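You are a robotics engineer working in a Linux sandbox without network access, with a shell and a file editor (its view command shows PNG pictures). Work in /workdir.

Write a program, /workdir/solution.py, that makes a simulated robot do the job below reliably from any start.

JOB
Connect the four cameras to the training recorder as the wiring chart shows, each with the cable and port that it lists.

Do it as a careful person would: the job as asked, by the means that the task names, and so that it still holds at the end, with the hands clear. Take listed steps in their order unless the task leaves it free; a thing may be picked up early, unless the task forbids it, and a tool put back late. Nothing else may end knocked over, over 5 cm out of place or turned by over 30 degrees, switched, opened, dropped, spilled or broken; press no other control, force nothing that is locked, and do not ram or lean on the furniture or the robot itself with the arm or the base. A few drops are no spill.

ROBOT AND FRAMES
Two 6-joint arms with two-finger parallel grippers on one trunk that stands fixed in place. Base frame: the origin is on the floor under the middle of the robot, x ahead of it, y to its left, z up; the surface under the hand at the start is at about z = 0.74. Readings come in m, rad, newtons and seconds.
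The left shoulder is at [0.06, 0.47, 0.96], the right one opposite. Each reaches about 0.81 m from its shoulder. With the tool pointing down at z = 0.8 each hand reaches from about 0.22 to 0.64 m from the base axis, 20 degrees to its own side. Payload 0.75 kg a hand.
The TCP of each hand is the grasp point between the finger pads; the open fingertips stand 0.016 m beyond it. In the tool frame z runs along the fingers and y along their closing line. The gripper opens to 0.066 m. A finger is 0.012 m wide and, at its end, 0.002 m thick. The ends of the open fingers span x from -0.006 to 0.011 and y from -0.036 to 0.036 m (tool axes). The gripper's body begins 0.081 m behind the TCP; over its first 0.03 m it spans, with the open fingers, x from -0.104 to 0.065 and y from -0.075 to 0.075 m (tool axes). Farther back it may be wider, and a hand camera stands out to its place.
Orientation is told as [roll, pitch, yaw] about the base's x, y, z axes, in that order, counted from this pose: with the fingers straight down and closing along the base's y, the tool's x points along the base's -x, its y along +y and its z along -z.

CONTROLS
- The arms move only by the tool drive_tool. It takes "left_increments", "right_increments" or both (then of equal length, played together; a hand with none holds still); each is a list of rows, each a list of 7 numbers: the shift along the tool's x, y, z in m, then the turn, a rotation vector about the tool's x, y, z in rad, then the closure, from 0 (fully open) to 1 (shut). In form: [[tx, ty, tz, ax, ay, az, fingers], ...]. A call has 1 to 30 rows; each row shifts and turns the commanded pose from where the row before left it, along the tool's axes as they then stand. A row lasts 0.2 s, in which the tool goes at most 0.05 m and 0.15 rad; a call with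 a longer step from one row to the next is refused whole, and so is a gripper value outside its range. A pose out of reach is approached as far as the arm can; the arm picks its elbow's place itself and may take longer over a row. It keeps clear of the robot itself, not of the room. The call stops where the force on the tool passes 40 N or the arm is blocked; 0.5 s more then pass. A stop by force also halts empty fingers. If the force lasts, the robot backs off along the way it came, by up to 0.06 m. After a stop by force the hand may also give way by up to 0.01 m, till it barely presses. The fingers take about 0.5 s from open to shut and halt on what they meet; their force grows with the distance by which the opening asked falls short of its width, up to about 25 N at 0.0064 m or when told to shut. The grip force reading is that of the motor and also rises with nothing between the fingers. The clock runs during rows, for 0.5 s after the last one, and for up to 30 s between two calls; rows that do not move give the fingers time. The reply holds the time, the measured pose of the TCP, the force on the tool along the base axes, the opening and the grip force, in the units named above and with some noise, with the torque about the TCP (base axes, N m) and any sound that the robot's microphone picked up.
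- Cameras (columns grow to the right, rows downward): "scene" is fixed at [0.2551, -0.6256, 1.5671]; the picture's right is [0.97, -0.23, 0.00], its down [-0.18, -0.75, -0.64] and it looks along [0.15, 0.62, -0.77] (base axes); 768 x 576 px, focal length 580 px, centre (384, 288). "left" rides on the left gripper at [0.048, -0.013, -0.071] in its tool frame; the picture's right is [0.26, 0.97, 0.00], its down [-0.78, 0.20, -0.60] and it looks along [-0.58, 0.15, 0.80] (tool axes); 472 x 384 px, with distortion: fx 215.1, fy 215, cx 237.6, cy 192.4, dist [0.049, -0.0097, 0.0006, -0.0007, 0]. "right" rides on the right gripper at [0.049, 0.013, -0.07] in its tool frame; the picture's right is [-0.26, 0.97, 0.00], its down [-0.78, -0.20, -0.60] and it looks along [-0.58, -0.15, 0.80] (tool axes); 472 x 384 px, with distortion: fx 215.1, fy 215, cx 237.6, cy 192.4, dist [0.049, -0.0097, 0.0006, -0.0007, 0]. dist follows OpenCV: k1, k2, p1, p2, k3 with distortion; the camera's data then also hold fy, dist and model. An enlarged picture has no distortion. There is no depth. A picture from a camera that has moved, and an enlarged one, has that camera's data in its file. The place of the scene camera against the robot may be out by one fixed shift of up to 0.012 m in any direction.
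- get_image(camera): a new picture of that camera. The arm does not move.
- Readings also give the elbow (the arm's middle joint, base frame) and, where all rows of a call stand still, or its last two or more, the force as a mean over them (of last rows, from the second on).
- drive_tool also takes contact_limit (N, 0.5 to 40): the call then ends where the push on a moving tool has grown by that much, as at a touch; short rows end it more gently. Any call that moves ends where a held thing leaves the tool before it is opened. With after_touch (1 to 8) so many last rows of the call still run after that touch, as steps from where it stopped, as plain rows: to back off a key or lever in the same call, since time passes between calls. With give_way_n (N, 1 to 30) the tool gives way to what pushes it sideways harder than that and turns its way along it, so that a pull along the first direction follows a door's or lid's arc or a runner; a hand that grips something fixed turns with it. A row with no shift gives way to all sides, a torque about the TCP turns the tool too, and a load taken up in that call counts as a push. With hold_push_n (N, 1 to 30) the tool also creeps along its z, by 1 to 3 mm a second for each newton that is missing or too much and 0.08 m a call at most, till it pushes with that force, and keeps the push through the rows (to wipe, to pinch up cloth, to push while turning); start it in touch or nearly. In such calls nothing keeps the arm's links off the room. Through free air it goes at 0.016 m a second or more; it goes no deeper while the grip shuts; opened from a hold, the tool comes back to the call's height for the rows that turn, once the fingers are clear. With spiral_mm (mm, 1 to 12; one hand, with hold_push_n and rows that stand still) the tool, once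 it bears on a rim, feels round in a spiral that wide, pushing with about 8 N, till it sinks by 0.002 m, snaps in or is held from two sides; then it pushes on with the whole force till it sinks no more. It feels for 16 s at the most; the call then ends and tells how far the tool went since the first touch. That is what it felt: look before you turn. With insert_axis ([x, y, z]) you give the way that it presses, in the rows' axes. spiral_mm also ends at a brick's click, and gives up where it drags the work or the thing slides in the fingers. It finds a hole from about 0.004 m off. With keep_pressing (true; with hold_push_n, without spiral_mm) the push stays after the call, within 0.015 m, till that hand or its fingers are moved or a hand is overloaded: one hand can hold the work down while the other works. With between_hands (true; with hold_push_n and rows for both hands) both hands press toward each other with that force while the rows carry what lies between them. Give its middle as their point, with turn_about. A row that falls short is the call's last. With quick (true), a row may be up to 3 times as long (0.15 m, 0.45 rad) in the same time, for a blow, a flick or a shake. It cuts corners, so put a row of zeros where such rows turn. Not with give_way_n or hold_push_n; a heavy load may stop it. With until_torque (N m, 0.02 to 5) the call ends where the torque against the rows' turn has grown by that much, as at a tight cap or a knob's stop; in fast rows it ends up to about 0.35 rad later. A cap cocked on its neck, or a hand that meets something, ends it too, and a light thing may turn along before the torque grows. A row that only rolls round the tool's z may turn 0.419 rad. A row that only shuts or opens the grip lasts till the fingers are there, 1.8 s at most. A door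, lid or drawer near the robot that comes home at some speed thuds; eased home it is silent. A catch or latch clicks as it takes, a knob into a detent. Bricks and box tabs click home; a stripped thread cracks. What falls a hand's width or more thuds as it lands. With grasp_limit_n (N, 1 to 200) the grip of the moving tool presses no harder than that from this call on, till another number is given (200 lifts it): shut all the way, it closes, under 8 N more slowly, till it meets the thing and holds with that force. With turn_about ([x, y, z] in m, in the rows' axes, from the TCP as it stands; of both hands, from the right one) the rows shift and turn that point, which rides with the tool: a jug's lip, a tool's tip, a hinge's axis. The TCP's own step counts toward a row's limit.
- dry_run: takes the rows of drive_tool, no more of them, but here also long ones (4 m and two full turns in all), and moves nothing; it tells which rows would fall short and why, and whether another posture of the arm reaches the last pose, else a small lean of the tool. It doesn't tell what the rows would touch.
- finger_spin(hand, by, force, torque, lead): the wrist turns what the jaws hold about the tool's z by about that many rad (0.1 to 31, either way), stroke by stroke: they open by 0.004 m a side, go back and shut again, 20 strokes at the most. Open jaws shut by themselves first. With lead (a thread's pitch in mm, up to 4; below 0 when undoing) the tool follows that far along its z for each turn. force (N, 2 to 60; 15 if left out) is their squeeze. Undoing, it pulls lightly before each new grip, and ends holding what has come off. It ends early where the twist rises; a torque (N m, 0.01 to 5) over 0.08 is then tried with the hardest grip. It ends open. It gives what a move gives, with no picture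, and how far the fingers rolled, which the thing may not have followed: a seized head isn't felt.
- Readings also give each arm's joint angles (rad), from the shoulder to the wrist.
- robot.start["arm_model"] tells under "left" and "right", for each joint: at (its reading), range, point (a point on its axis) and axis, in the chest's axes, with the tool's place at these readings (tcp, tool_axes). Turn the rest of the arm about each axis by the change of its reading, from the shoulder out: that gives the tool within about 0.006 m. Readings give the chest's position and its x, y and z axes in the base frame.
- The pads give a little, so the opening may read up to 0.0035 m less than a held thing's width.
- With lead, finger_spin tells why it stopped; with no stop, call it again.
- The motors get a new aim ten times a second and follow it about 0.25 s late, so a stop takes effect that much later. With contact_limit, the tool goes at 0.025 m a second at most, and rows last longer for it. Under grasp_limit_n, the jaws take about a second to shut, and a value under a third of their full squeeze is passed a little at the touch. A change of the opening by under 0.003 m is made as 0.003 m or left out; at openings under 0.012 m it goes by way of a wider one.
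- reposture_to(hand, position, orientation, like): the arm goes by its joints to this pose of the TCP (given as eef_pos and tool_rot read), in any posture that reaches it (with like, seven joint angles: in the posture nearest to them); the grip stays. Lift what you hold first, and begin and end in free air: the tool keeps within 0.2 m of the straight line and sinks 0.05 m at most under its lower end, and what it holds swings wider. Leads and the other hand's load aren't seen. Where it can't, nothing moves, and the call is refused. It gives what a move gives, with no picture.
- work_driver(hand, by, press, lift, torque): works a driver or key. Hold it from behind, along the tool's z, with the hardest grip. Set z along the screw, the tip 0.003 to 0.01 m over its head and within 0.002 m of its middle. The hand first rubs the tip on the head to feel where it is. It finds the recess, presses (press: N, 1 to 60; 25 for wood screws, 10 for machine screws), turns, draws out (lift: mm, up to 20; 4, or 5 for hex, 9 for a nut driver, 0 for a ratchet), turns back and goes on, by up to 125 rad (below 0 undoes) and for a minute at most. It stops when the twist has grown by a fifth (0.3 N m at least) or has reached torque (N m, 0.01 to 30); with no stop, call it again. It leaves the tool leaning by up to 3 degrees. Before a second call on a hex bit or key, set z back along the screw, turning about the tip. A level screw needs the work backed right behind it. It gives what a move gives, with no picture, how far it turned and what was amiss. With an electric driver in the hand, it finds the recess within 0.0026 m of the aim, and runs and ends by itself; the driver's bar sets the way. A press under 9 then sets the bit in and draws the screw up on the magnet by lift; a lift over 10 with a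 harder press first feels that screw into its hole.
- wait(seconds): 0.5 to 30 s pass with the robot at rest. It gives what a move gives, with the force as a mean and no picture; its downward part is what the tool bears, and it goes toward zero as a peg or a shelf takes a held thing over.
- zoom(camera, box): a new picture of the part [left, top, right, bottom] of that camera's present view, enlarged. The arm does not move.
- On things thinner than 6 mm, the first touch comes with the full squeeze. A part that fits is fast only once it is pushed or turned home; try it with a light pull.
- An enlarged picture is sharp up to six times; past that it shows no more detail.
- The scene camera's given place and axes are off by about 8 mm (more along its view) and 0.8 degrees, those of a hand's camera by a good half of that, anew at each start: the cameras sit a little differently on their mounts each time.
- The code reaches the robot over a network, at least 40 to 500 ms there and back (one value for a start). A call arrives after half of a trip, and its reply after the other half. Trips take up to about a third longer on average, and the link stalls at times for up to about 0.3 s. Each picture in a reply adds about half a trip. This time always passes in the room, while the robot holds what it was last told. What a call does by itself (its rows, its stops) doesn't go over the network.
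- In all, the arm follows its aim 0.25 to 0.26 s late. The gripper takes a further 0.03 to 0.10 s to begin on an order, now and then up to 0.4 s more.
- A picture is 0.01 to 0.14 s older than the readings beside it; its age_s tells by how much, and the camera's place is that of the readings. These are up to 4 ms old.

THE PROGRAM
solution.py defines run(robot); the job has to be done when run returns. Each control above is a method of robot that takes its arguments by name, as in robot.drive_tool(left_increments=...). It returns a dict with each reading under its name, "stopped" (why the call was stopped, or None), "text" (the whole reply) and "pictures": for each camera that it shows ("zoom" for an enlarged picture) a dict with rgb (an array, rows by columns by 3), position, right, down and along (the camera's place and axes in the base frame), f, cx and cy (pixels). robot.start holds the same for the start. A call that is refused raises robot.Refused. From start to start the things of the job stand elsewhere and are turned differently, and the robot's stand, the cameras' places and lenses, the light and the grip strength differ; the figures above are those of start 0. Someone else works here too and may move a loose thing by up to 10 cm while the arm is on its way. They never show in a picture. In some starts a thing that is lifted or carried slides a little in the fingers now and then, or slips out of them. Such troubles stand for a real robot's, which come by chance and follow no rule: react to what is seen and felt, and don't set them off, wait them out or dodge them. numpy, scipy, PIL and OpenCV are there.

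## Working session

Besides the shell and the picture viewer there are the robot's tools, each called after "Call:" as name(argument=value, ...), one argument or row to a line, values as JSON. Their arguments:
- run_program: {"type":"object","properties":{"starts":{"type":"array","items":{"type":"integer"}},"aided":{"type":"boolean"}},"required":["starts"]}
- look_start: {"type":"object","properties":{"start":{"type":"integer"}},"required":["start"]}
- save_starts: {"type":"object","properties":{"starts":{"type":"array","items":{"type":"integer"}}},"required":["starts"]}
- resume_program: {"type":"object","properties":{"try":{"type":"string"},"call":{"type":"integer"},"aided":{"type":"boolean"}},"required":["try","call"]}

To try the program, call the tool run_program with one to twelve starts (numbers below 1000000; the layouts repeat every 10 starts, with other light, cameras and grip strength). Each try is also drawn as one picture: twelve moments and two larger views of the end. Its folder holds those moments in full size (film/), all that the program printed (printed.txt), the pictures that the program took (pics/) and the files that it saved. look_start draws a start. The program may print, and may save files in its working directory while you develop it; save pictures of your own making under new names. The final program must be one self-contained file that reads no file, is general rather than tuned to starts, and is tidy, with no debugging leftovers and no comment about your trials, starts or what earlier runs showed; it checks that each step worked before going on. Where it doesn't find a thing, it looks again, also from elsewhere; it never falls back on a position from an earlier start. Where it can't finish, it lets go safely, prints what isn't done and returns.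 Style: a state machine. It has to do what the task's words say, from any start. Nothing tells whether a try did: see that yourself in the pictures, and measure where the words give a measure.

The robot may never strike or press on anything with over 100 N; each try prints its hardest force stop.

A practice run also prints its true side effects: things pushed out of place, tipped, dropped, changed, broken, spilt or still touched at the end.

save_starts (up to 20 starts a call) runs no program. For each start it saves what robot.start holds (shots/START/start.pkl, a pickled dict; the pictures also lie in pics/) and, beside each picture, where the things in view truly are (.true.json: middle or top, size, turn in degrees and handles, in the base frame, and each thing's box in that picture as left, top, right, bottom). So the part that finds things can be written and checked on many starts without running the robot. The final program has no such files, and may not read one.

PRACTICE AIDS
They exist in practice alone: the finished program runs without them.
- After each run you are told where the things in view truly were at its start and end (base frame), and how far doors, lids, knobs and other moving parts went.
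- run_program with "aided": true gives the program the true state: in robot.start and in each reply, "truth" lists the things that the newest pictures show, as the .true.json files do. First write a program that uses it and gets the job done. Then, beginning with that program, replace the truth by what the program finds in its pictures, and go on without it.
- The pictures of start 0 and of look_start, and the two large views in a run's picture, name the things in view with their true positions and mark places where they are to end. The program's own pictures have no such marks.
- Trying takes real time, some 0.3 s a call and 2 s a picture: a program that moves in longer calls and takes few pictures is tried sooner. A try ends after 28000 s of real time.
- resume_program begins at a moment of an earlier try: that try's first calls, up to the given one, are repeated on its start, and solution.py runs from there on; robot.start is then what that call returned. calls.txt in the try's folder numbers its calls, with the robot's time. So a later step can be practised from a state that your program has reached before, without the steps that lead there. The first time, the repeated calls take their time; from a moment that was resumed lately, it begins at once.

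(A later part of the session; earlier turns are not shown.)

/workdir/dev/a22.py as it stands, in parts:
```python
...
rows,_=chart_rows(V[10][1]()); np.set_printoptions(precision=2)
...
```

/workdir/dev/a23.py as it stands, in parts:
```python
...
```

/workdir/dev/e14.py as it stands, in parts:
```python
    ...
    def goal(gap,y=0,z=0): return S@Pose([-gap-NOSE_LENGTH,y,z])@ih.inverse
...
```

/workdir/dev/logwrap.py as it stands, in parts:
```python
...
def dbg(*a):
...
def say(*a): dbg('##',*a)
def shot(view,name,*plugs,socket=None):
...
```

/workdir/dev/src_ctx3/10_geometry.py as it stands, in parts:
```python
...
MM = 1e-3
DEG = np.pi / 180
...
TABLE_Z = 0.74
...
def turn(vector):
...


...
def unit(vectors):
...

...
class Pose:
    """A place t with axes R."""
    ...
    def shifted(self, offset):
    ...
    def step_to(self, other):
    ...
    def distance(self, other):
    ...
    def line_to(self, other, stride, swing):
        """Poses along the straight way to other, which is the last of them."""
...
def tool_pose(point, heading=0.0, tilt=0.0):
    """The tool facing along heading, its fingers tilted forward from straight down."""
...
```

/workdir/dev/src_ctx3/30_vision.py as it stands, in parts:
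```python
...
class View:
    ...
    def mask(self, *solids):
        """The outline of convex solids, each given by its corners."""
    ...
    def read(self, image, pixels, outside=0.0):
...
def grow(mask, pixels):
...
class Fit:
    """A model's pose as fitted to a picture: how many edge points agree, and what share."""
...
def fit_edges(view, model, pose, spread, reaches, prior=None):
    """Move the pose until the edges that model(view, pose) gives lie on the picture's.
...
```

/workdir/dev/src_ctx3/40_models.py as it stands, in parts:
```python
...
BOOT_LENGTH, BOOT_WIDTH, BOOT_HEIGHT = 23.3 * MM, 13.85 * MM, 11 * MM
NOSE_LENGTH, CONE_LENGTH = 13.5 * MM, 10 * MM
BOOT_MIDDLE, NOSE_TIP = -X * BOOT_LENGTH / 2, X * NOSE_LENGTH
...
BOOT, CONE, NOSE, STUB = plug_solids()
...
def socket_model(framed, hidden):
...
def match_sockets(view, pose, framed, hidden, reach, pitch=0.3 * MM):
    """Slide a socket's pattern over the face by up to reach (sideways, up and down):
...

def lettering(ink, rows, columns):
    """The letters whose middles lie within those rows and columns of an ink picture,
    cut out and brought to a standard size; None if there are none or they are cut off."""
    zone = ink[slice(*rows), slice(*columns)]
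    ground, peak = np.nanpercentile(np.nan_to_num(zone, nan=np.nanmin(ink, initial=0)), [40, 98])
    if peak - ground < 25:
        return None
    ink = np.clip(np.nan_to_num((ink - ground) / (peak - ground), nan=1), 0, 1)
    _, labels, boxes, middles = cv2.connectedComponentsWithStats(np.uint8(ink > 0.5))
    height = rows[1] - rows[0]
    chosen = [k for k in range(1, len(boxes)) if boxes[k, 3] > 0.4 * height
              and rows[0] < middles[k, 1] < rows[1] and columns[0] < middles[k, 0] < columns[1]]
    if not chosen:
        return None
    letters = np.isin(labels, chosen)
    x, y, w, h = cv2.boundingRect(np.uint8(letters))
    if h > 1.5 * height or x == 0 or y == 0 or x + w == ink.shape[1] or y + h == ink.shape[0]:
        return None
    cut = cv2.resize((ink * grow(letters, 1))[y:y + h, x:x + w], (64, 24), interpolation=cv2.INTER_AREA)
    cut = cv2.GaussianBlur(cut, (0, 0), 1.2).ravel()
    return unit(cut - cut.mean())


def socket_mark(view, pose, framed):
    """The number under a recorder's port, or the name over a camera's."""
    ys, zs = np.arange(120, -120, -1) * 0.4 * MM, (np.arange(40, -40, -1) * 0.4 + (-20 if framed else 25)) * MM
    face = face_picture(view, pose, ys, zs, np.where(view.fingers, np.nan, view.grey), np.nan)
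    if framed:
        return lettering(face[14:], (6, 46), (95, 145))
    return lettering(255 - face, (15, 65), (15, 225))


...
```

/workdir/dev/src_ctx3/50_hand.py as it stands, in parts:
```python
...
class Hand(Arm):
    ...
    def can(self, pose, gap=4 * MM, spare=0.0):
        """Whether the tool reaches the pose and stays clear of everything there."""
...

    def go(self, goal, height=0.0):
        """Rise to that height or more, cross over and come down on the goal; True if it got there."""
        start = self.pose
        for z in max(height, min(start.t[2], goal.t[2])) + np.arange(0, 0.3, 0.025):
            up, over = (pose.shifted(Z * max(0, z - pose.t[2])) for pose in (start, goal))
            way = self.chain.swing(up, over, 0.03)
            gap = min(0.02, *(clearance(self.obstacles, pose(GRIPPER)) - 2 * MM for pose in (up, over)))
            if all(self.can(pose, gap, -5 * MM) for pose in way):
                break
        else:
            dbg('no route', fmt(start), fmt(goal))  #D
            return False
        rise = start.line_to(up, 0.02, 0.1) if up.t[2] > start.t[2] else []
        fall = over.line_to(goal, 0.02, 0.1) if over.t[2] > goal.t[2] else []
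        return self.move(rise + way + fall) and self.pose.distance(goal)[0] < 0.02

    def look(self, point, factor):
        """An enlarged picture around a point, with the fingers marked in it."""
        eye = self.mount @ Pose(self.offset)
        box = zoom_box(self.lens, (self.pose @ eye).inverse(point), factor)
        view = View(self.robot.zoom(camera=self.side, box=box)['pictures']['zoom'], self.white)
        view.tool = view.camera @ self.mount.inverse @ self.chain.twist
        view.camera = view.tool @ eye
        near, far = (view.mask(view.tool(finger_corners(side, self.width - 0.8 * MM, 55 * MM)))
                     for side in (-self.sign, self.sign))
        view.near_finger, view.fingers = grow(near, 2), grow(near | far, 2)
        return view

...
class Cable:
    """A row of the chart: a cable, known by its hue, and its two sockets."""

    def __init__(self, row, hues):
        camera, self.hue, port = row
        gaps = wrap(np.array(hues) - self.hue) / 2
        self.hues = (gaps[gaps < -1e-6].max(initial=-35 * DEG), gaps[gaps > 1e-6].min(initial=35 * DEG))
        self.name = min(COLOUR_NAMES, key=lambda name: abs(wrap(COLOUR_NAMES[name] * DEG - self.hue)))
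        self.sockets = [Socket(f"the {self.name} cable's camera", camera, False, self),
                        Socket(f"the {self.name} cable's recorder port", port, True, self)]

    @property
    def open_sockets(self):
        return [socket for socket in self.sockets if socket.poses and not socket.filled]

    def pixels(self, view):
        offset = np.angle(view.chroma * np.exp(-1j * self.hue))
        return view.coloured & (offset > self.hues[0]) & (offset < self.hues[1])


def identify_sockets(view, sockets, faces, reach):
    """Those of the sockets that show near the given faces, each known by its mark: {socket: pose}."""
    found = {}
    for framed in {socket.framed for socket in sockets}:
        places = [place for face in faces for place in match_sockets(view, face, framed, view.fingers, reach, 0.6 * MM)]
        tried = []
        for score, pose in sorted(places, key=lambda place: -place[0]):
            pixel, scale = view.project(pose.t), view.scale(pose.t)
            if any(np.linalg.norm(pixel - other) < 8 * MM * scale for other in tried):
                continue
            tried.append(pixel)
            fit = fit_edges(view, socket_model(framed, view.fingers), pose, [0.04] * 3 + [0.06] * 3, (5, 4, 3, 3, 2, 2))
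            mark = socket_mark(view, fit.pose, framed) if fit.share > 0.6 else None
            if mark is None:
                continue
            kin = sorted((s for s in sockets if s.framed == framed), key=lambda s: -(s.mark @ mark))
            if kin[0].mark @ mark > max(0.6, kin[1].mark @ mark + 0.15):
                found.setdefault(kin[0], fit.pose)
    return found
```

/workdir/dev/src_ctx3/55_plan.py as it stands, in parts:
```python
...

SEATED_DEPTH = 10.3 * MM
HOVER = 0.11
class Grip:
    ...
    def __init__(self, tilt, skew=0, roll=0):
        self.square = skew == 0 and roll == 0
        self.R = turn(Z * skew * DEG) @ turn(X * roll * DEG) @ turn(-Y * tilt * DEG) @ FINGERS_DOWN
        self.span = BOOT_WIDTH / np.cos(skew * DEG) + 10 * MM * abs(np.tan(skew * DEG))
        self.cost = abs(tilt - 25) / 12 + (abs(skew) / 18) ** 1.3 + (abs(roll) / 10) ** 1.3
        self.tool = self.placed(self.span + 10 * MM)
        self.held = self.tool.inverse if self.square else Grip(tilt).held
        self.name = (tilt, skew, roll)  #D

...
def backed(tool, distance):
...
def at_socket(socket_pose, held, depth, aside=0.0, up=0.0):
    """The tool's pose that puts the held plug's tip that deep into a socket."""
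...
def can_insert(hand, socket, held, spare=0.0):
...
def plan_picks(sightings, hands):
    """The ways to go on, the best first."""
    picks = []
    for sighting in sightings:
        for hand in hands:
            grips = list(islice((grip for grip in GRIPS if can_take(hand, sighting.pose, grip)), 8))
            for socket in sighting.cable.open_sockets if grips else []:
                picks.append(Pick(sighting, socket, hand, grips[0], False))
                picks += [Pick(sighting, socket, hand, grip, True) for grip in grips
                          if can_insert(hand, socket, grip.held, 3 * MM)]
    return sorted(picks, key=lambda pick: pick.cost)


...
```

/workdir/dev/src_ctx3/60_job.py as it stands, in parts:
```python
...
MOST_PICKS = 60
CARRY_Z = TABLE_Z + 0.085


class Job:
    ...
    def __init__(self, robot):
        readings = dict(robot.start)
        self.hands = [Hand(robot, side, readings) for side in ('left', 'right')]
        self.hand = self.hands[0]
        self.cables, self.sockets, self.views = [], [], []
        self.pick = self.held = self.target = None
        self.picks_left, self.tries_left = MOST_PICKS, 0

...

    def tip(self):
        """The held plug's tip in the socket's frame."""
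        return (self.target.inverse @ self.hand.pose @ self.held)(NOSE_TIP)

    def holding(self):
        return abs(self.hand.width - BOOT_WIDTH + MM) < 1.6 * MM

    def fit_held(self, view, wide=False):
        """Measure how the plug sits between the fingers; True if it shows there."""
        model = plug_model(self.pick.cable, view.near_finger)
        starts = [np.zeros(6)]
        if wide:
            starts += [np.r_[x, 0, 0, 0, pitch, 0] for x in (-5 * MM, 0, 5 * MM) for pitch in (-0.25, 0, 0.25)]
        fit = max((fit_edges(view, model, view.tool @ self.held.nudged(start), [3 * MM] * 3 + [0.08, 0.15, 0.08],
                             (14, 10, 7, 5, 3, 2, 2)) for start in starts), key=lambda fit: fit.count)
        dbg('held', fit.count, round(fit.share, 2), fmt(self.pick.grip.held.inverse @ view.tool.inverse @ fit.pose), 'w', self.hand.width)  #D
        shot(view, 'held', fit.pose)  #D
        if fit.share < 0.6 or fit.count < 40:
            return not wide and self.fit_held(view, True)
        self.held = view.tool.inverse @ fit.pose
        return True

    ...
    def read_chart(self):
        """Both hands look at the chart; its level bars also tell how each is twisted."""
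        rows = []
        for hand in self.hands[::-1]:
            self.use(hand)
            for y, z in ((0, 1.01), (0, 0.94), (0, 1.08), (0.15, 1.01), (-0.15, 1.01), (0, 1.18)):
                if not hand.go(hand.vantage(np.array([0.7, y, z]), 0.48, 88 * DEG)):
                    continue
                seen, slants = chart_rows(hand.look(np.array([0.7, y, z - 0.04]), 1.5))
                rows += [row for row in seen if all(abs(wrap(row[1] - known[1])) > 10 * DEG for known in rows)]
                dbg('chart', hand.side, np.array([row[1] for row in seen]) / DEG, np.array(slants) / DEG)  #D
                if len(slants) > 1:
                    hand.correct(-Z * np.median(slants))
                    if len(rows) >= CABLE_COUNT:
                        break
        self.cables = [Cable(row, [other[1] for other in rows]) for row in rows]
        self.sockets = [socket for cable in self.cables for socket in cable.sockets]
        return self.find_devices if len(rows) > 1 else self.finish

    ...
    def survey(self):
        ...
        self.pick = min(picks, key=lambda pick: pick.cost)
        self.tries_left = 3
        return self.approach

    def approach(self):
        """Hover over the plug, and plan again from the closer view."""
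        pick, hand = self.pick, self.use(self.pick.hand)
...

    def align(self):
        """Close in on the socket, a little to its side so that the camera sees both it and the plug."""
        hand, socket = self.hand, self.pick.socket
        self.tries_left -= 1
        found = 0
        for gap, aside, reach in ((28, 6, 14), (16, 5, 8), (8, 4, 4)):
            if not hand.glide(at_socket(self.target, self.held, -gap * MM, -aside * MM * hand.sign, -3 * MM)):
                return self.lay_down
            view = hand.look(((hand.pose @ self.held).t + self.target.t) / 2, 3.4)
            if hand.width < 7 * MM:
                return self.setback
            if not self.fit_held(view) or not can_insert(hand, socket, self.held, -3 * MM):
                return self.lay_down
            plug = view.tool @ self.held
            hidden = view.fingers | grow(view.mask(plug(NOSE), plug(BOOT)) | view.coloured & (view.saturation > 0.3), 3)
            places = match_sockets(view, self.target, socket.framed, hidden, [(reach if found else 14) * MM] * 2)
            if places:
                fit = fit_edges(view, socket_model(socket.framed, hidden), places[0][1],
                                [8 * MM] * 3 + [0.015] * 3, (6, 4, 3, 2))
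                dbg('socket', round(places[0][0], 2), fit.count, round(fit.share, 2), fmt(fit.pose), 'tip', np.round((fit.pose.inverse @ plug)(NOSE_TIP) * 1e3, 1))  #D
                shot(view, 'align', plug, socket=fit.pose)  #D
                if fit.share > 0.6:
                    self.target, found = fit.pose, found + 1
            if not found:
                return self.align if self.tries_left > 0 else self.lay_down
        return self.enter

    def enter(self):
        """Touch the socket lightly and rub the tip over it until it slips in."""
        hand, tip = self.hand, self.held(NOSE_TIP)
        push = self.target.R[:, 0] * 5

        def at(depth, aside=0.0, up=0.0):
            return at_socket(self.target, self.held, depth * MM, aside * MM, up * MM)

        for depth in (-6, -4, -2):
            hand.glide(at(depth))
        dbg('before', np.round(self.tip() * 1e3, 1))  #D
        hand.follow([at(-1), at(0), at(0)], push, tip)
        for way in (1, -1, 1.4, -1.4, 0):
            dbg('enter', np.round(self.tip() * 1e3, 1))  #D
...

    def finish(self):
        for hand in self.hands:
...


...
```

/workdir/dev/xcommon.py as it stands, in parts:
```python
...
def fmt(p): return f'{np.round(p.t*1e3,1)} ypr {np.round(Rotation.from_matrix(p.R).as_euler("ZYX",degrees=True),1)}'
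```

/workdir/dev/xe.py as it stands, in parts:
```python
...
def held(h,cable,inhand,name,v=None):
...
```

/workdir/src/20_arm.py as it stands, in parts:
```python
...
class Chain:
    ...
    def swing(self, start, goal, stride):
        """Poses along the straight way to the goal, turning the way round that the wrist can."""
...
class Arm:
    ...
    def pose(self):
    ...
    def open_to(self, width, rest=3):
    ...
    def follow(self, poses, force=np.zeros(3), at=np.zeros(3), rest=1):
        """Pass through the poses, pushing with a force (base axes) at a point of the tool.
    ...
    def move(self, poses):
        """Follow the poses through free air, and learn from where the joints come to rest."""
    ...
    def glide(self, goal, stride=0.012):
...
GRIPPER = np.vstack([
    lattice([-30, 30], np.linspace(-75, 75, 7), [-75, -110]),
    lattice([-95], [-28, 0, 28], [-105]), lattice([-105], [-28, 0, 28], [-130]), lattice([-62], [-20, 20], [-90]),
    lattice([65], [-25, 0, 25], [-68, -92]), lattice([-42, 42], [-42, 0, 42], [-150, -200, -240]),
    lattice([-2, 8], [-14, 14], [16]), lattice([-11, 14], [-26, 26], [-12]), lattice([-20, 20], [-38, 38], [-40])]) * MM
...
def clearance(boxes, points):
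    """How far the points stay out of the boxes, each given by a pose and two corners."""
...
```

View /tmp/m.png

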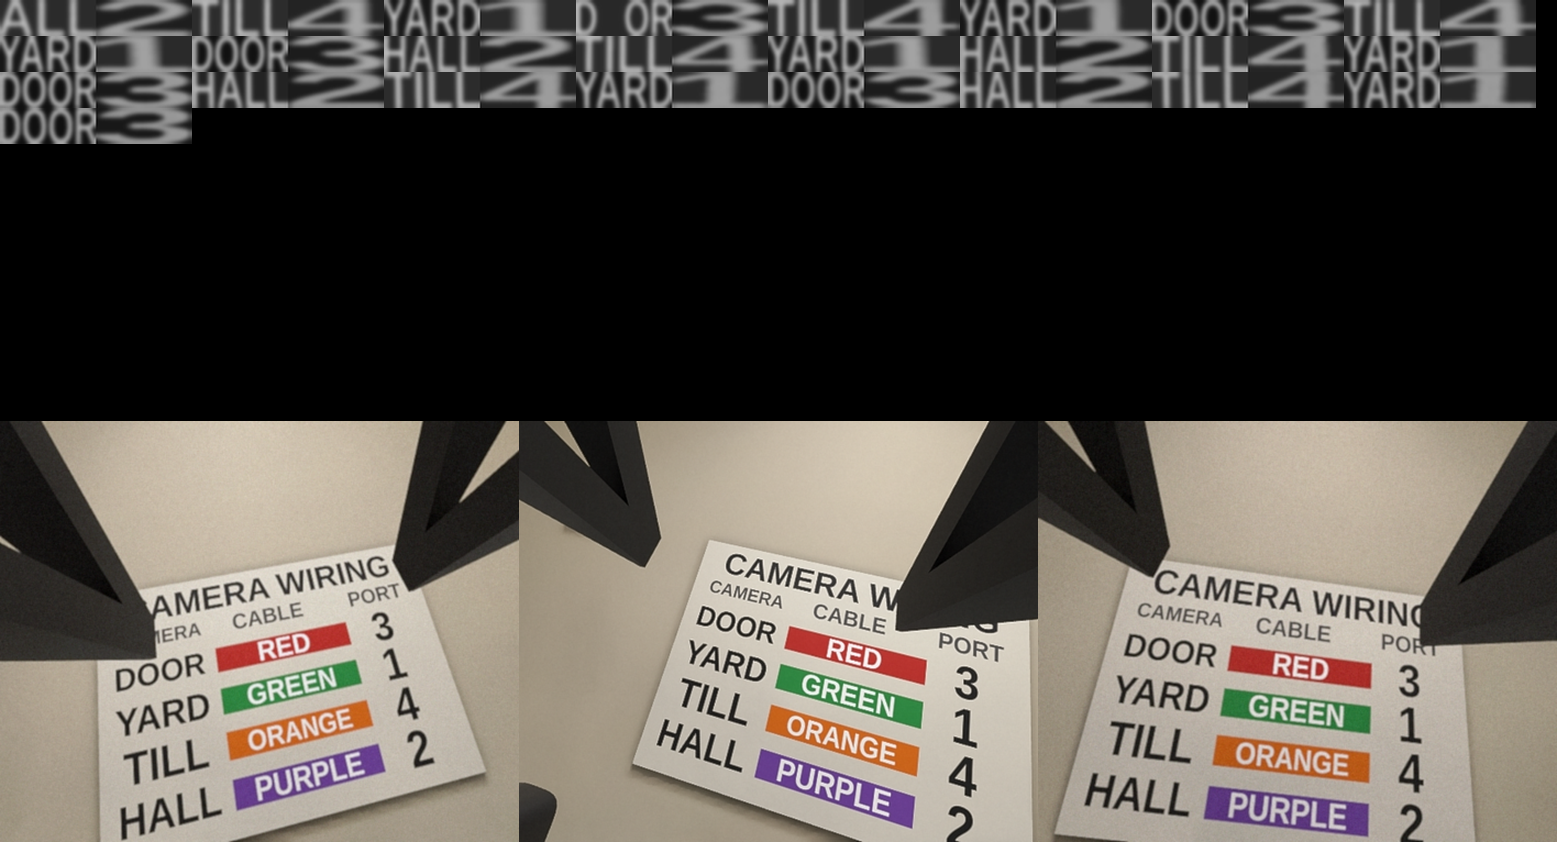

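```bash
cd /workdir && python3 - <<'EOF'
def sub(path,old,new):
    s=open(path).read(); assert s.count(old)==1,(path,old,s.count(old)); open(path,'w').write(s.replace(old,new))
def between(path,a,b,new):
    s=open(path).read(); i=s.index(a); j=s.index(b,i); open(path,'w').write(s[:i]+new+s[j:])
between('src/40_models.py','def lettering','def socket_mark','''def lettering(ink, rows, columns):
    """The letters whose middles lie within those rows and columns of an ink picture, cut out and
    brought to a standard size; None if there are none or some may be hidden (not a number)."""
    unknown, zone = np.isnan(ink), np.s_[rows[0]:rows[1], columns[0]:columns[1]]
    if unknown[zone].mean() > 0.5:
        return None
    ground, peak = np.nanpercentile(ink[zone], [40, 98])
    if peak - ground < 25:
        return None
    ink = np.clip(np.nan_to_num((ink - ground) / (peak - ground)), 0, 1)
    _, labels, boxes, middles = cv2.connectedComponentsWithStats(np.uint8(ink > 0.5))
    height = rows[1] - rows[0]
    chosen = [k for k in range(1, len(boxes)) if boxes[k, 3] > 0.4 * height
              and rows[0] < middles[k, 1] < rows[1] and columns[0] < middles[k, 0] < columns[1]]
    if not chosen:
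        return None
    letters = np.isin(labels, chosen)
    x, y, w, h = cv2.boundingRect(np.uint8(letters))
    surroundings = np.pad(unknown, ((1, 1), (h // 3, h // 3)))[y:y + h + 2, x:x + w + 2 * (h // 3)]
    if h > 1.5 * height or surroundings.any() or min(x, y, ink.shape[1] - x - w, ink.shape[0] - y - h) == 0:
        return None
    cut = cv2.resize((ink * grow(letters, 1))[y:y + h, x:x + w], (64, 24), interpolation=cv2.INTER_AREA)
    cut = cv2.GaussianBlur(cut, (0, 0), 1.2).ravel()
    return unit(cut - cut.mean())


''')
between('src/50_hand.py','    def go(self','    def look(self','''    def route(self, start, goal, height):
        """Poses that rise to that height or more, cross over and come down on the goal; None if there are none."""
        for z in max(height, min(start.t[2], goal.t[2])) + np.arange(0, 0.3, 0.025):
            up, over = (pose.shifted(Z * max(0, z - pose.t[2])) for pose in (start, goal))
            way = self.chain.swing(up, over, 0.035)
            gap = min(0.02, *(clearance(self.obstacles, pose(GRIPPER)) - 2 * MM for pose in (up, over)))
            if all(self.can(pose, gap, -5 * MM) for pose in way):
                rise = start.line_to(up, 0.02, 0.1) if up.t[2] > start.t[2] else []
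                fall = over.line_to(goal, 0.02, 0.1) if over.t[2] > goal.t[2] else []
                return rise + way + fall
        return None

    def go(self, goal, height=0.0):
        """Travel to the goal, by way of an easy pose if need be; True if the tool got there."""
        way = self.route(self.pose, goal, height)
        for y, z in ((0.2, 0.86), (0.3, 0.92), (0.15, 1.0)):
            if way is None:
                via = tool_pose([0.35, y * self.sign, z])
                legs = self.route(self.pose, via, height), self.route(via, goal, height)
                way = legs[0] + legs[1] if all(legs) else None
        if way is None: dbg('no route', fmt(self.pose), fmt(goal))  #D
        return way is not None and self.move(way) and self.pose.distance(goal)[0] < 0.02

''')
between('src/50_hand.py','            mark = socket_mark(view','    return found','''            if fit.share < 0.6:
                continue
            kin = [socket for socket in sockets if socket.framed == framed]
            mark = socket_mark(view, fit.pose, framed)
            if mark is not None:
                kin.sort(key=lambda socket: -(socket.mark @ mark))
                if kin[0].mark @ mark > max(0.6, kin[1].mark @ mark + 0.15):
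                    found.setdefault(kin[0], fit.pose)
            elif score > 0.85 and not framed:
                for socket in kin:
                    if socket.rough and np.linalg.norm(socket.rough.t - fit.pose.t) < 0.045:
                        found.setdefault(socket, fit.pose)
''')
sub('src/55_plan.py','SEATED_DEPTH = 10.3 * MM','SEATED_DEPTH = NOSE_LENGTH')
sub('src/55_plan.py',"if can_insert(hand, socket, grip.held, 3 * MM)]","if grip.level and can_insert(hand, socket, grip.held, 3 * MM)]")
sub('src/55_plan.py',"self.square = skew == 0 and roll == 0","self.level, self.square = roll == 0, skew == 0 and roll == 0")
sub('src/60_job.py',"for y, z in ((0, 1.01), (0, 0.94), (0, 1.08), (0.15, 1.01), (-0.15, 1.01), (0, 1.18)):","for y, z in ((0, 0.995), (0, 0.95), (0, 1.05), (0.1, 1.0), (-0.1, 1.0), (0, 0.9), (0, 1.12)):")
between('src/60_job.py','    def holding','    def fit_held','''    def well_held(self):
        """Whether the fingers hold the boot squarely by its sides, so that it can be plugged in."""
        offset = self.pick.grip.held.step_to(self.held)
        return (abs(self.hand.width - BOOT_WIDTH + MM) < 1.3 * MM and abs(offset[3]) < 5 * DEG and offset[2] > -5 * MM
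                and can_insert(self.hand, self.pick.socket, self.held))

''')
sub('src/60_job.py',"""        self.tries_left = 3
        if seen and self.holding() and can_insert(hand, self.pick.socket, self.held):
            return self.carry
        return self.lay_down
""","""        self.tries_left = 4
        return self.carry if seen and self.well_held() else self.lay_down
""")
between('src/60_job.py','    def align(self)','    def finish','''    def align(self):
        """Close in on the socket, low and a little to its side so that the camera sees both it and the plug."""
        hand, socket = self.hand, self.pick.socket
        self.tries_left -= 1
        for gap, aside in ((26, 6), (11, 4)):
            if not hand.glide(self.aimed(-gap, -aside * hand.sign, -3)):
                return self.lay_down
            view = hand.look(((hand.pose @ self.held).t + self.target.t) / 2, 3.4)
            if hand.width < 7 * MM:
                return self.setback
            if gap > 20 and not (self.fit_held(view) and self.well_held()):
                return self.lay_down
            plug = view.tool @ self.held
            hidden = view.fingers | grow(view.mask(plug(NOSE), plug(BOOT)) | view.coloured & (view.saturation > 0.3), 3)
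            places = match_sockets(view, self.target, socket.framed, hidden, [(gap / 2 + 2) * MM] * 2)
            fit = fit_edges(view, socket_model(socket.framed, hidden), places[0][1],
                            [8 * MM] * 3 + [0.015] * 3, (6, 4, 3, 2)) if places else Fit(self.target)
            dbg('socket', places and round(places[0][0], 2), fit.count, round(fit.share, 2), fmt(fit.pose), 'tip', np.round((fit.pose.inverse @ plug)(NOSE_TIP) * 1e3, 1))  #D
            shot(view, 'align', plug, socket=fit.pose)  #D
            if fit.share > 0.6:
                self.target = fit.pose
            elif gap > 20:
                return self.align if self.tries_left > 0 else self.lay_down
        return self.enter

    def enter(self):
        """Touch the face just above the socket, and wag the tip down over it until it slips in."""
        hand = self.hand
        hand.move([self.aimed(-8, 0, 6.5), self.aimed(-5.5, 0, 5.5), self.aimed(-3, 0, 4.5)])
        trace = [self.tip]  #D
        if hand.follow([self.aimed(-0.5, 0, 4), self.aimed(1.2, 0, 3.5)], rest=0) is None:
            return self.withdraw
        trace += [self.tip]  #D
        self.push([self.aimed(1.2, 0, 3.5)], 2.5)
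        trace += [self.tip]  #D
        self.face_depth = min(self.tip[0], 2.8)
        for _ in range(4):
            depth, aside, up = self.tip
            if depth > self.face_depth + 1.5 or up < -4.5:
                break
            self.push([self.aimed(self.face_depth, aside * (k == 0) / 2, up - 0.35 * (k + 1)) @ Pose(R=turn(Z * wag))
                       for k, wag in enumerate(WAGGING)], 2.5, -0.5)
            trace += [self.tip]  #D
        dbg('enter', *np.round(trace, 1))  #D
        return self.seat

    def seat(self):
        """Push straight on, harder whenever the plug stalls, until its latch is heard."""
        force = 5
        while force <= (30 if self.tip[0] > self.face_depth + 2.5 else 10) and self.tip[0] < 22:
            depth, aside, up = self.tip
            moved = self.push([self.aimed(depth + step, aside, up) for step in (1, 2)], force)
            dbg('seat', force, np.round(self.tip, 1), self.hand.readings[self.hand.side + '_ft_force'])  #D
            if any(sound in self.hand.readings['heard'] for sound in ('snap', 'click')):
                return self.release
            if not moved:
                break
            force += 5 if self.tip[0] < depth + 1.5 else 1
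        return self.withdraw

    def withdraw(self):
        """Draw the plug back for another try, unless it turns out to be home and fast."""
        hand = self.hand
        say('not home', np.round(self.tip, 1))  #D
        self.push([hand.pose], 0)
        shot(hand.look(self.target.t, 4), 'stuck', hand.pose @ self.held, socket=self.target)  #D
        depth, aside, up = self.tip
        self.push([self.aimed(depth - step, aside, up) for step in (1, 2, 3)], -3)
        if self.tip[0] > 12 and self.fit_held(hand.look(self.target.t, 4)) and self.tip[0] > 12.5:
            return self.release
        hand.follow(hand.pose.line_to(self.aimed(-12, aside, up), 4 * MM, 0.1))
        return self.align if self.tries_left > 0 else self.lay_down

    def release(self):
        hand = self.hand
        self.push([hand.pose] * 2, 0)
        say('home', self.pick.socket.name, np.round(self.tip, 1), 'face', round(self.face_depth, 1))  #D
        self.pick.socket.filled = True
        hand.open_to(0.024)
        hand.follow(hand.pose.line_to(backed(hand.pose, 0.03), 0.01, 0.1) + [backed(hand.pose, 0.05), backed(hand.pose, 0.07)])
        shot(hand.look(self.target.t, 5), 'released')  #D
        return self.survey

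''')
between('src/60_job.py','    def tip(self)','    def well_held','''    @property
    def tip(self):
        """The held plug's tip in the socket's frame: depth, aside and up, in mm."""
        return (self.target.inverse @ self.hand.pose @ self.held)(NOSE_TIP) / MM

    def aimed(self, depth, aside, up):
        """The tool's pose that puts the tip there."""
        return at_socket(self.target, self.held, depth * MM, aside * MM, up * MM)

    def push(self, poses, inward, upward=0.0):
        """Follow the poses with the tip pushing (N); False if the arm was stopped."""
        return self.hand.follow(poses, self.target.R @ [inward, 0, upward], self.held(NOSE_TIP), 0) is not None

''')
sub('src/60_job.py',"CARRY_Z = TABLE_Z + 0.085\n","CARRY_Z = TABLE_Z + 0.085\nWAGGING = (0.02, 0.045, 0, -0.045, -0.02, 0.02, 0.045, 0, -0.045, 0)\n")
sub('src/60_job.py',"self.picks_left, self.tries_left = MOST_PICKS, 0","self.picks_left, self.tries_left, self.face_depth = MOST_PICKS, 0, 0.0")
EOF
python3 dev/a23.py; python3 dev/a22.py | cut -c1-100; dev/build.sh; grep -n "def chart_rows" -A32 src/40_models.py | grep -n lettering
```

```text
23 0.95 16 1.0 [ 460.3 -406.2  760.4] ypr [-1.1 -1.2  1.8] [ 0.12 -0.17]
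23 0.95 19 1.0 [ 469.6 -267.9  762.7] ypr [-1.1 -0.4  2. ] None
23 0.94 20 1.0 [ 466.9 -268.2  765. ] ypr [-1.1 -0.9  2. ] None
23 0.93 16 1.0 [ 466.1 -408.8  755.4] ypr [-1.7 -0.3  1.6] [ 0.12 -0.18]
48 0.95 43 1.0 [461.7 322.4 772.6] ypr [-1.7 -0.3 -0. ] None
48 0.66 14 0.3 [463.7 343.6 821.9] ypr [-0.1 -0.2 -0.1] None
48 0.58 10 0.43 [464.6 375.1 746.8] ypr [-0.4 -0.5 -0.5] None
48 0.57 20 0.47 [452.5 322.2 759. ] ypr [-1.1  0.4  1. ] [0.09 0.05]
15 0.96 18 1.0 [471.6 317.  766.6] ypr [-0.6 -0.5  0.5] [-0.11 -0.06]
15 0.92 18 1.0 [468.3 316.8 769.2] ypr [-0.8 -1.   0.4] [-0.1  -0.04]
15 0.67 0 0.0 [439.4 282.8 737.1] ypr [ 0.2  0.  -0.2] None
15 0.66 0 0.0 [440.  507.8 827.6] ypr [0. 0. 0.] None
24:276-        name, number = lettering(ink[:, :138], (16, 48), (25, 135)), lettering(ink[:, 302:], (14, 50), (10, 90))
```

Call:
run_program(
  starts=[0,15],
)

```text
start 0: the program ran to its end; ended at 3700 s after 2480 calls; force stops 4, the hardest at 40 N; side effects: none; picture: runs/027_start0/film.png
truly, at the start (base frame, m): red network cable middle [0.344, 0.314, 0.743]; red plug middle [0.255, 0.158, 0.745], turned 163.0 degrees; red plug middle [0.3, 0.13, 0.745], turned 163.0 degrees; green network cable middle [0.372, -0.231, 0.743]; green plug middle [0.349, -0.048, 0.745], turned -2.0 degrees; green plug middle [0.397, -0.049, 0.745], turned -2.0 degrees; orange network cable middle [0.412, 0.3, 0.745]; orange plug middle [0.391, 0.109, 0.745], turned 179.0 degrees; orange plug middle [0.431, 0.128, 0.745], turned 174.0 degrees; purple network cable middle [0.288, -0.235, 0.743]; purple plug middle [0.254, -0.055, 0.745], turned 4.0 degrees; purple plug middle [0.302, -0.051, 0.745], turned 4.0 degrees
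truly, at the end (base frame, m): red network cable middle [0.303, 0.135, 0.753]; red plug middle [0.456, -0.057, 0.772], turned -92.0 degrees; red plug middle [0.456, 0.329, 0.772], turned -88.0 degrees; green network cable middle [0.283, 0.139, 0.75]; green plug middle [0.457, 0.195, 0.772], turned -90.0 degrees; green plug middle [0.453, 0.015, 0.772], turned -92.0 degrees; orange network cable middle [0.415, 0.31, 0.743]; orange plug middle [0.392, 0.128, 0.745], turned -179.0 degrees; orange plug middle [0.432, 0.127, 0.745], turned 175.0 degrees; purple network cable middle [0.293, -0.068, 0.751]; purple plug middle [0.457, -0.022, 0.772], turned -89.0 degrees; purple plug middle [0.395, 0.088, 0.749], turned -33.0 degrees
Not done: the purple cable's camera is not connected.
Not done: the orange cable's camera is not connected.
Not done: the orange cable's recorder port is not connected.
Not done: the green cable's recorder port is not connected.

start 15: the program ran to its end; ended at 1492 s after 834 calls; force stops 15, the hardest at 40 N; side effects: none; picture: runs/027_start15/film.png
truly, at the start (base frame, m): red network cable middle [0.364, 0.34, 0.743]; red plug middle [0.297, 0.169, 0.745], turned 166.0 degrees; red plug middle [0.344, 0.157, 0.745], turned 166.0 degrees; green network cable middle [0.455, -0.222, 0.743]; green plug middle [0.439, -0.039, 0.745], turned -3.0 degrees; green plug middle [0.487, -0.041, 0.745], turned -3.0 degrees; orange network cable middle [0.447, 0.273, 0.743]; orange plug middle [0.401, 0.094, 0.745], turned 173.0 degrees; orange plug middle [0.448, 0.088, 0.745], turned 173.0 degrees; purple network cable middle [0.325, -0.27, 0.743]; purple plug middle [0.35, -0.088, 0.745], turned -16.0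 degrees; purple plug middle [0.397, -0.101, 0.745], turned -16.0 degrees
truly, at the end (base frame, m): red network cable middle [0.346, 0.075, 0.753]; red plug middle [0.468, -0.032, 0.749], turned -125.0 degrees; red plug middle [0.507, -0.008, 0.772], turned -89.0 degrees; green network cable middle [0.38, -0.091, 0.752]; green plug middle [0.503, -0.26, 0.749], turned -155.0 degrees; green plug middle [0.5, 0.062, 0.773], turned -85.0 degrees; orange network cable middle [0.329, -0.141, 0.752]; orange plug middle [0.507, -0.225, 0.772], turned -91.0 degrees; orange plug middle [0.506, -0.045, 0.772], turned -88.0 degrees; purple network cable middle [0.33, -0.044, 0.748]; purple plug middle [0.42, 0.105, 0.745], turned -45.0 degrees; purple plug middle [0.507, 0.028, 0.772], turned -89.0 degrees
Not done: the purple cable's camera is not connected.
Not done: the green cable's camera is not connected.
Not done: the green cable's recorder port is not connected.
Not done: the red cable's camera is not connected.
```

```bash
cd /workdir; cat > dev/ev.sh <<'EOF'
#!/bin/bash
# key events of the runs matching the prefix
for d in /workdir/runs/$1*; do echo "== $(basename $d) $(grep -- '-- ' $d/dbg.txt | tail -1) | $(tail -n 4 $d/printed.txt | tr '\n' ' ' | cut -c1-400)"; grep -E "${2:-##|stopped|no route|REFUSED}" $d/dbg.txt | sed "s/## //; s/  */ /g; s/\[ /[/g; s/the //g; s/ cable's//; s/recorder //" | cut -c1-${3:-130}; done
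EOF
chmod +x dev/ev.sh; dev/ev.sh 027
```

```text
== 027_start0 [2478] -- finish t 3696 cpu 231 | Not done: the purple cable's camera is not connected. Not done: the orange cable's camera is not connected. Not done: the orange cable's recorder port is not connected. Not done: the green cable's recorder port is not connected. 
[49] pick green port right (25, 0, 0) direct [0.409 -0.05 ] 88 -10.2
[76] [stopped] stopped in row 3 (right hand): force on tool passed its limit at 40 N (readings are from after stop); commanded pos
[76] not home [13.9 -0.1 -0.8]
[81] [stopped] stopped in row 5 (right hand): force on tool passed its limit at 40 N (readings are from after stop); commanded pos
[82] [stopped] stopped in row 5 (right hand): force on tool passed its limit at 40 N (readings are from after stop); commanded pos
[82] lay down [370. -40. 745.5] ypr [90. 0. 0.]
[83] [stopped] stopped in row 5 (right hand): force on tool passed its limit at 40 N (readings are from after stop); commanded pos
[92] pick green camera left (25, -15, 0) direct [0.34 0.063] 76 -7.7
[119] home green camera [13.8 0.4 0.1] face 0.2
[150] pick red camera left (25, 0, 0) direct [0.302 0.109] -108 -7.6
[176] home red camera [14.4 1.6 0.6] face 0.9
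[195] pick red port left (25, 0, 0) relay [0.314 0.209] -88 -12.8
[206] lay down [350. -60. 745.5] ypr [-75. 0. 0.]
[239] pick red port right (17, 0, 0) direct [0.363 -0.064] -72 -16.4
[268] home red port [14.6 0. -0.8] face 1.7
[297] pick purple port right (25, 0, 0) direct [0.25 -0.061] 100 -5.5
[325] home purple port [15.1 0.4 -0. ] face 1.4
[354] pick purple camera right (25, 0, 0) relay [0.276 0.035] 112 -11.6
[366] lay down None
[396] pick purple camera right (25, 0, 0) relay [0.284 0.043] 108 -12.1
[408] lay down None
[438] pick purple camera right (25, 0, 0) relay [0.285 0.05 ] 108 -12.1
[450] lay down None
[480] pick purple camera right (25, 0, 0) relay [0.291 0.078] 100 -11.3
[492] lay down None
[522] pick purple camera right (25, 0, 0) relay [0.299 0.061] 100 -11.8
[533] lay down None
[563] pick purple camera right (25, 0, 0) relay [0.302 0.063] 100 -12.1
[574] lay down None
[604] pick purple camera right (25, 0, 0) relay [0.301 0.062] 100 -12.1
[616] lay down None
[646] pick purple camera right (25, 0, 0) relay [0.304 0.065] 96 -12.5
[658] lay down None
[688] pick purple camera right (25, 0, 0) relay [0.305 0.067] 96 -12.4
[701] lay down None
[731] pick purple camera right (25, 0, 0) relay [0.306 0.07 ] 96 -11.9
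[743] lay down None
[774] pick purple camera left (25, 0, 0) relay [0.305 0.099] 92 -12.6
[786] lay down None
[817] pick purple camera right (25, 0, 0) relay [0.311 0.082] 92 -12.8
[830] lay down None
[861] pick purple camera left (25, 0, 0) relay [0.316 0.09 ] 88 -12.9
[874] lay down None
[906] pick purple camera left (25, 0, 0) relay [0.315 0.091] 88 -12.9
[919] lay down None
[951] pick purple camera left (25, 0, 0) relay [0.319 0.093] 88 -13.0
[962] lay down None
[982] pick purple camera left (25, 0, 0) relay [0.319 0.094] 88 -13.0
[993] lay down None
[1025] pick purple camera left (25, 0, 0) relay [0.322 0.094] 88 -13.0
[1037] lay down None
[1069] pick purple camera left (25, 0, 0) relay [0.322 0.096] 88 -13.0
[1082] lay down None
[1102] pick purple camera left (25, 0, 0) relay [0.322 0.098] 88 -13.1
[1114] lay down None
[1146] pick purple camera left (25, 0, 0) relay [0.325 0.098] 84 -13.1
[1157] lay down None
[1177] pick purple camera left (25, 0, 0) relay [0.327 0.099] 84 -13.2
[1188] lay down None
[1220] pick purple camera left (25, 0, 0) relay [0.327 0.1 ] 84 -13.2
[1232] lay down None
[1264] pick purple camera left (25, 0, 0) relay [0.326 0.103] 84 -13.1
[1275] lay down None
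[1307] pick purple camera left (25, 0, 0) relay [0.326 0.104] 84 -13.1
[1319] lay down None
[1351] pick purple camera left (25, 0, 0) relay [0.327 0.105] 84 -13.2
[1363] lay down None
[1395] pick purple camera left (25, 0, 0) relay [0.334 0.112] 80 -13.3
[1407] lay down None
[1439] pick purple camera left (25, 0, 0) relay [0.335 0.113] 80 -13.4
[1450] lay down None
[1470] pick purple camera left (25, 0, 0) relay [0.335 0.107] 80 -13.4
[1481] lay down None
[1501] pick purple camera left (25, 0, 0) relay [0.337 0.108] 80 -13.4
[1513] lay down None
[1545] pick purple camera left (25, 0, 0) relay [0.342 0.111] 80 -13.6
[1556] lay down None
[1576] pick purple camera left (25, 0, 0) relay [0.341 0.105] 80 -13.5
[1587] lay down None
[1607] pick purple camera left (25, 0, 0) relay [0.343 0.105] 80 -13.6
[1619] lay down None
[1639] pick purple camera left (25, 0, 0) relay [0.345 0.105] 76 -13.6
[1650] lay down None
[1670] pick purple camera left (25, 0, 0) relay [0.345 0.107] 80 -13.6
[1683] lay down None
[1703] pick purple camera left (25, 0, 0) relay [0.345 0.109] 80 -13.6
[1714] lay down None
[1746] pick purple camera left (25, 0, 0) relay [0.35 0.114] 76 -13.7
[1758] lay down None
[1790] pick purple camera left (25, 0, 0) relay [0.35 0.113] 76 -13.8
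[1802] lay down None
[1822] pick purple camera left (25, 0, 0) relay [0.351 0.107] 76 -13.8
[1834] lay down None
[1866] pick purple camera left (25, 0, 0) relay [0.36 0.111] 72 -14.0
[1877] lay down None
[1897] pick purple camera left (25, 0, 0) relay [0.359 0.106] 76 -14.0
[1908] lay down None
[1940] pick purple camera left (25, 0, 0) relay [0.366 0.107] 72 -14.2
[1952] lay down None
[1984] pick purple camera left (25, 0, 0) relay [0.37 0.101] 68 -14.2
[1996] lay down None
[2028] pick purple camera left (25, 0, 0) relay [0.372 0.107] 72 -14.3
[2039] lay down None
[2071] pick purple camera left (25, 0, 0) relay [0.378 0.102] 68 -14.4
[2083] lay down None
[2115] pick purple camera left (25, 0, 0) relay [0.38 0.1 ] 68 -14.5
[2127] lay down None
[2159] pick purple camera left (25, 0, 0) relay [0.384 0.098] 68 -14.6
[2170] lay down None
[2202] pick purple camera left (25, 0, 0) relay [0.384 0.099] 68 -14.6
[2214] lay down None
[2246] pick purple camera left (25, 0, 0) relay [0.39 0.094] 64 -14.7
[2258] lay down None
[2278] pick purple camera left (25, 0, 0) relay [0.395 0.091] 64 -14.9
[2291] lay down None
[2311] pick purple camera left (25, 0, 0) relay [0.398 0.091] 64 -14.9
[2324] lay down None
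[2344] pick purple camera left (25, 0, 0) relay [0.402 0.09 ] 60 -15.1
[2356] lay down None
[2388] pick purple camera left (25, 0, 0) relay [0.403 0.089] 60 -15.1
[2399] lay down None
[2431] pick purple camera left (25, 0, 0) relay [0.407 0.087] 60 -15.2
[2443] lay down None
[2463] pick purple camera left (25, 0, 0) relay [0.41 0.085] 60 -15.3
[2474] lay down None
== 027_start15 [832] -- finish t 1487 cpu 37 | Not done: the purple cable's camera is not connected. Not done: the green cable's camera is not connected. Not done: the green cable's recorder port is not connected. Not done: the red cable's camera is not connected. 
[47] pick purple port right (40, 0, 0) direct [0.411 -0.084] 72 -9.0
[72] [stopped] stopped in row 2 (right hand): force on tool passed its limit at 40 N (readings are from after stop); commanded pos
[72] not home [5.6 2.7 4.6]
[76] [stopped] stopped in row 3 (right hand): force on tool passed its limit at 40 N (readings are from after stop); commanded pos
[91] [stopped] stopped in row 2 (right hand): force on tool passed its limit at 40 N (readings are from after stop); commanded pos
[92] home purple port [15.8 1.1 3.4] face 1.9
[99] pick green port right (25, 0, 0) relay [0.47 -0.015] 88 -8.7
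[110] lay down [370. 100. 745.5] ypr [90. 0. 0.]
[121] pick green port left (17, 0, 0) direct [0.433 0.065] 56 -10.2
[133] lay down [270. 140. 745.5] ypr [90. 0. 0.]
[143] pick green port left (25, 0, 0) direct [0.386 0.132] 60 -7.6
[168] [stopped] stopped in row 2 (left hand): force on tool passed its limit at 40 N (readings are from after stop); commanded pos
[168] not home [7.5 -0.2 3. ]
[172] [stopped] stopped in row 3 (left hand): force on tool passed its limit at 40 N (readings are from after stop); commanded pos
[173] [stopped] stopped in row 4 (left hand): force on tool passed its limit at 40 N (readings are from after stop); commanded pos
[173] lay down [270. 240. 745.5] ypr [90. 0. 0.]
[183] pick green camera left (25, 0, 0) direct [0.341 0.149] 120 -8.5
[195] lay down [270. 260. 745.5] ypr [105. 0. 0.]
[205] pick orange camera left (25, 0, 0) relay [0.425 0.09 ] -96 -7.6
[216] lay down [350. -140. 745.5] ypr [-75. 0. 0.]
[227] pick orange camera right (25, 0, 0) direct [0.36 -0.13] -96 -8.7
[253] home orange camera [14.6 2. 0.9] face 1.1
[260] pick orange port right (25, 15, 0) direct [0.501 -0.115] -40 -19.6
[290] home orange port [16. 0.8 2.2] face 1.9
[298] pick red port left (32, 0, 0) direct [0.335 0.173] -108 -7.8
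[322] [stopped] stopped in row 2 (left hand): force on tool passed its limit at 40 N (readings are from after stop); commanded pos
[322] not home [10.1 1.6 -1.5]
[325] [stopped] stopped in row 4 (left hand): force on tool passed its limit at 40 N (readings are from after stop); commanded pos
[326] [stopped] stopped in row 4 (left hand): force on tool passed its limit at 40 N (readings are from after stop); commanded pos
[327] [stopped] stopped in row 3 (left hand): force on tool passed its limit at 40 N (readings are from after stop); commanded pos
[327] lay down [290. 160. 745.5] ypr [-105. 0. 0.]
[337] pick red port left (32, 0, 0) direct [0.318 0.135] -80 -7.4
[350] lay down [270. 120. 745.5] ypr [-90. 0. 0.]
[360] pick red port left (32, 0, 0) direct [0.305 0.129] -84 -7.1
[383] [stopped] stopped in row 3 (left hand): force on tool passed its limit at 40 N (readings are from after stop); commanded pos
[383] not home [9.4 1.1 0.3]
[386] [stopped] stopped in row 4 (left hand): force on tool passed its limit at 40 N (readings are from after stop); commanded pos
[387] [stopped] stopped in row 3 (left hand): force on tool passed its limit at 40 N (readings are from after stop); commanded pos
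[388] [stopped] stopped in row 3 (left hand): force on tool passed its limit at 40 N (readings are from after stop); commanded pos
[388] lay down [310. 140. 745.5] ypr [-75. 0. 0.]
[389] [stopped] stopped in row 5 (left hand): force on tool passed its limit at 40 N (readings are from after stop); commanded pos
[397] pick red port left (32, 0, 0) direct [0.336 0.007] -128 -6.9
[409] lay down [270. 20. 745.5] ypr [-120. 0. 0.]
[419] pick red port left (32, 0, 0) direct [0.298 0.01 ] -124 -6.9
[444] home red port [13.9 1.6 -1. ] face 0.5
[458] pick green camera right (40, 30, 0) relay [0.503 -0.244] -68 -6.4
[462] setback
[468] pick green port right (40, 0, 0) relay [0.488 -0.25 ] -64 -7.8
[470] setback
[476] pick green camera right (40, 0, 0) relay [0.488 -0.25 ] -64 -5.8
[478] setback
[484] pick green port right (40, 0, 0) relay [0.488 -0.25 ] -64 -5.9
[486] setback
[492] pick green camera right (40, 0, 0) relay [0.488 -0.249] -64 -3.9
[494] setback
[500] pick green port right (40, 0, 0) relay [0.488 -0.25 ] -64 -3.8
[502] setback
[508] pick green camera right (40, 0, 0) relay [0.488 -0.25 ] -64 -1.8
[510] setback
[516] pick green port right (40, 0, 0) relay [0.489 -0.25 ] -64 -1.9
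[518] setback
[524] pick green camera right (40, 0, 0) relay [0.488 -0.249] -64 0.2
[526] setback
[532] pick green port right (40, 0, 0) relay [0.488 -0.249] -64 0.2
[534] setback
[540] pick green camera right (40, 0, 0) relay [0.488 -0.251] -64 2.2
[542] setback
[548] pick green port right (40, 0, 0) relay [0.489 -0.25 ] -60 2.2
[550] setback
[556] pick green camera right (40, 0, 0) relay [0.488 -0.25 ] -64 4.2
[558] setback
[564] pick green port right (40, 0, 0) relay [0.488 -0.25 ] -64 4.2
[566] setback
[572] pick green camera right (40, 0, 0) relay [0.489 -0.25 ] -64 6.3
[574] setback
[580] pick green port right (40, 0, 0) relay [0.488 -0.249] -64 6.3
[582] setback
[588] pick green camera right (40, 0, 0) relay [0.489 -0.25 ] -64 8.3
[590] setback
[596] pick green port right (40, 0, 0) relay [0.488 -0.25 ] -64 8.2
[598] setback
[604] pick green camera right (40, 0, 0) relay [0.488 -0.249] -64 10.2
[606] setback
[612] pick green port right (40, 0, 0) relay [0.488 -0.25 ] -64 10.2
[614] setback
[620] pick green camera right (40, 0, 0) relay [0.488 -0.25 ] -64 12.3
[622] setback
[628] pick green port right (40, 0, 0) relay [0.489 -0.25 ] -64 12.2
[630] setback
[636] pick green camera right (40, 0, 0) relay [0.488 -0.25 ] -64 14.3
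[638] setback
[644] pick green port right (40, 0, 0) relay [0.488 -0.25 ] -64 14.3
[646] setback
[652] pick green camera right (40, 0, 0) relay [0.488 -0.25 ] -64 16.3
[654] setback
[660] pick green port right (40, 0, 0) relay [0.488 -0.25 ] -64 16.2
[662] setback
[668] pick green camera right (40, 0, 0) relay [0.488 -0.25 ] -64 18.2
[670] setback
[676] pick green port right (40, 0, 0) relay [0.488 -0.249] -64 18.1
[678] setback
[684] pick green camera right (40, 0, 0) relay [0.488 -0.25 ] -64 20.2
[686] setback
[692] pick green port right (40, 0, 0) relay [0.488 -0.25 ] -64 20.3
[694] setback
[700] pick green camera right (40, 0, 0) relay [0.488 -0.25 ] -64 22.3
[702] setback
[708] pick green port right (40, 0, 0) relay [0.488 -0.25 ] -64 22.2
[710] setback
[716] pick green camera right (40, 0, 0) relay [0.489 -0.249] -60 24.2
[718] setback
[724] pick green port right (40, 0, 0) relay [0.488 -0.25 ] -64 24.3
[726] setback
[732] pick green camera right (40, 0, 0) relay [0.488 -0.25 ] -64 26.2
[734] setback
[740] pick green port right (40, 0, 0) relay [0.488 -0.249] -64 26.2
[742] setback
[748] pick green camera right (40, 0, 0) relay [0.488 -0.25 ] -64 28.2
[750] setback
[756] pick green port right (40, 0, 0) relay [0.488 -0.251] -64 28.3
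[758] setback
[764] pick green camera right (40, 0, 0) relay [0.488 -0.25 ] -64 30.4
[766] setback
[772] pick green port right (40, 0, 0) relay [0.488 -0.249] -64 30.1
[774] setback
[780] pick green camera right (40, 0, 0) relay [0.488 -0.249] -64 32.3
[782] setback
[788] pick green port right (40, 0, 0) relay [0.489 -0.251] -64 32.3
[790] setback
[796] pick green camera right (40, 0, 0) relay [0.488 -0.25 ] -64 34.2
[798] setback
[804] pick green port right (40, 0, 0) relay [0.488 -0.249] -64 34.3
[806] setback
[812] pick green camera right (40, 0, 0) relay [0.49 -0.25] -60 36.2
[814] setback
[820] pick green port right (40, 0, 0) relay [0.488 -0.249] -64 36.2
[822] setback
[828] pick green camera right (40, 0, 0) relay [0.489 -0.25 ] -60 38.2
[830] setback
```

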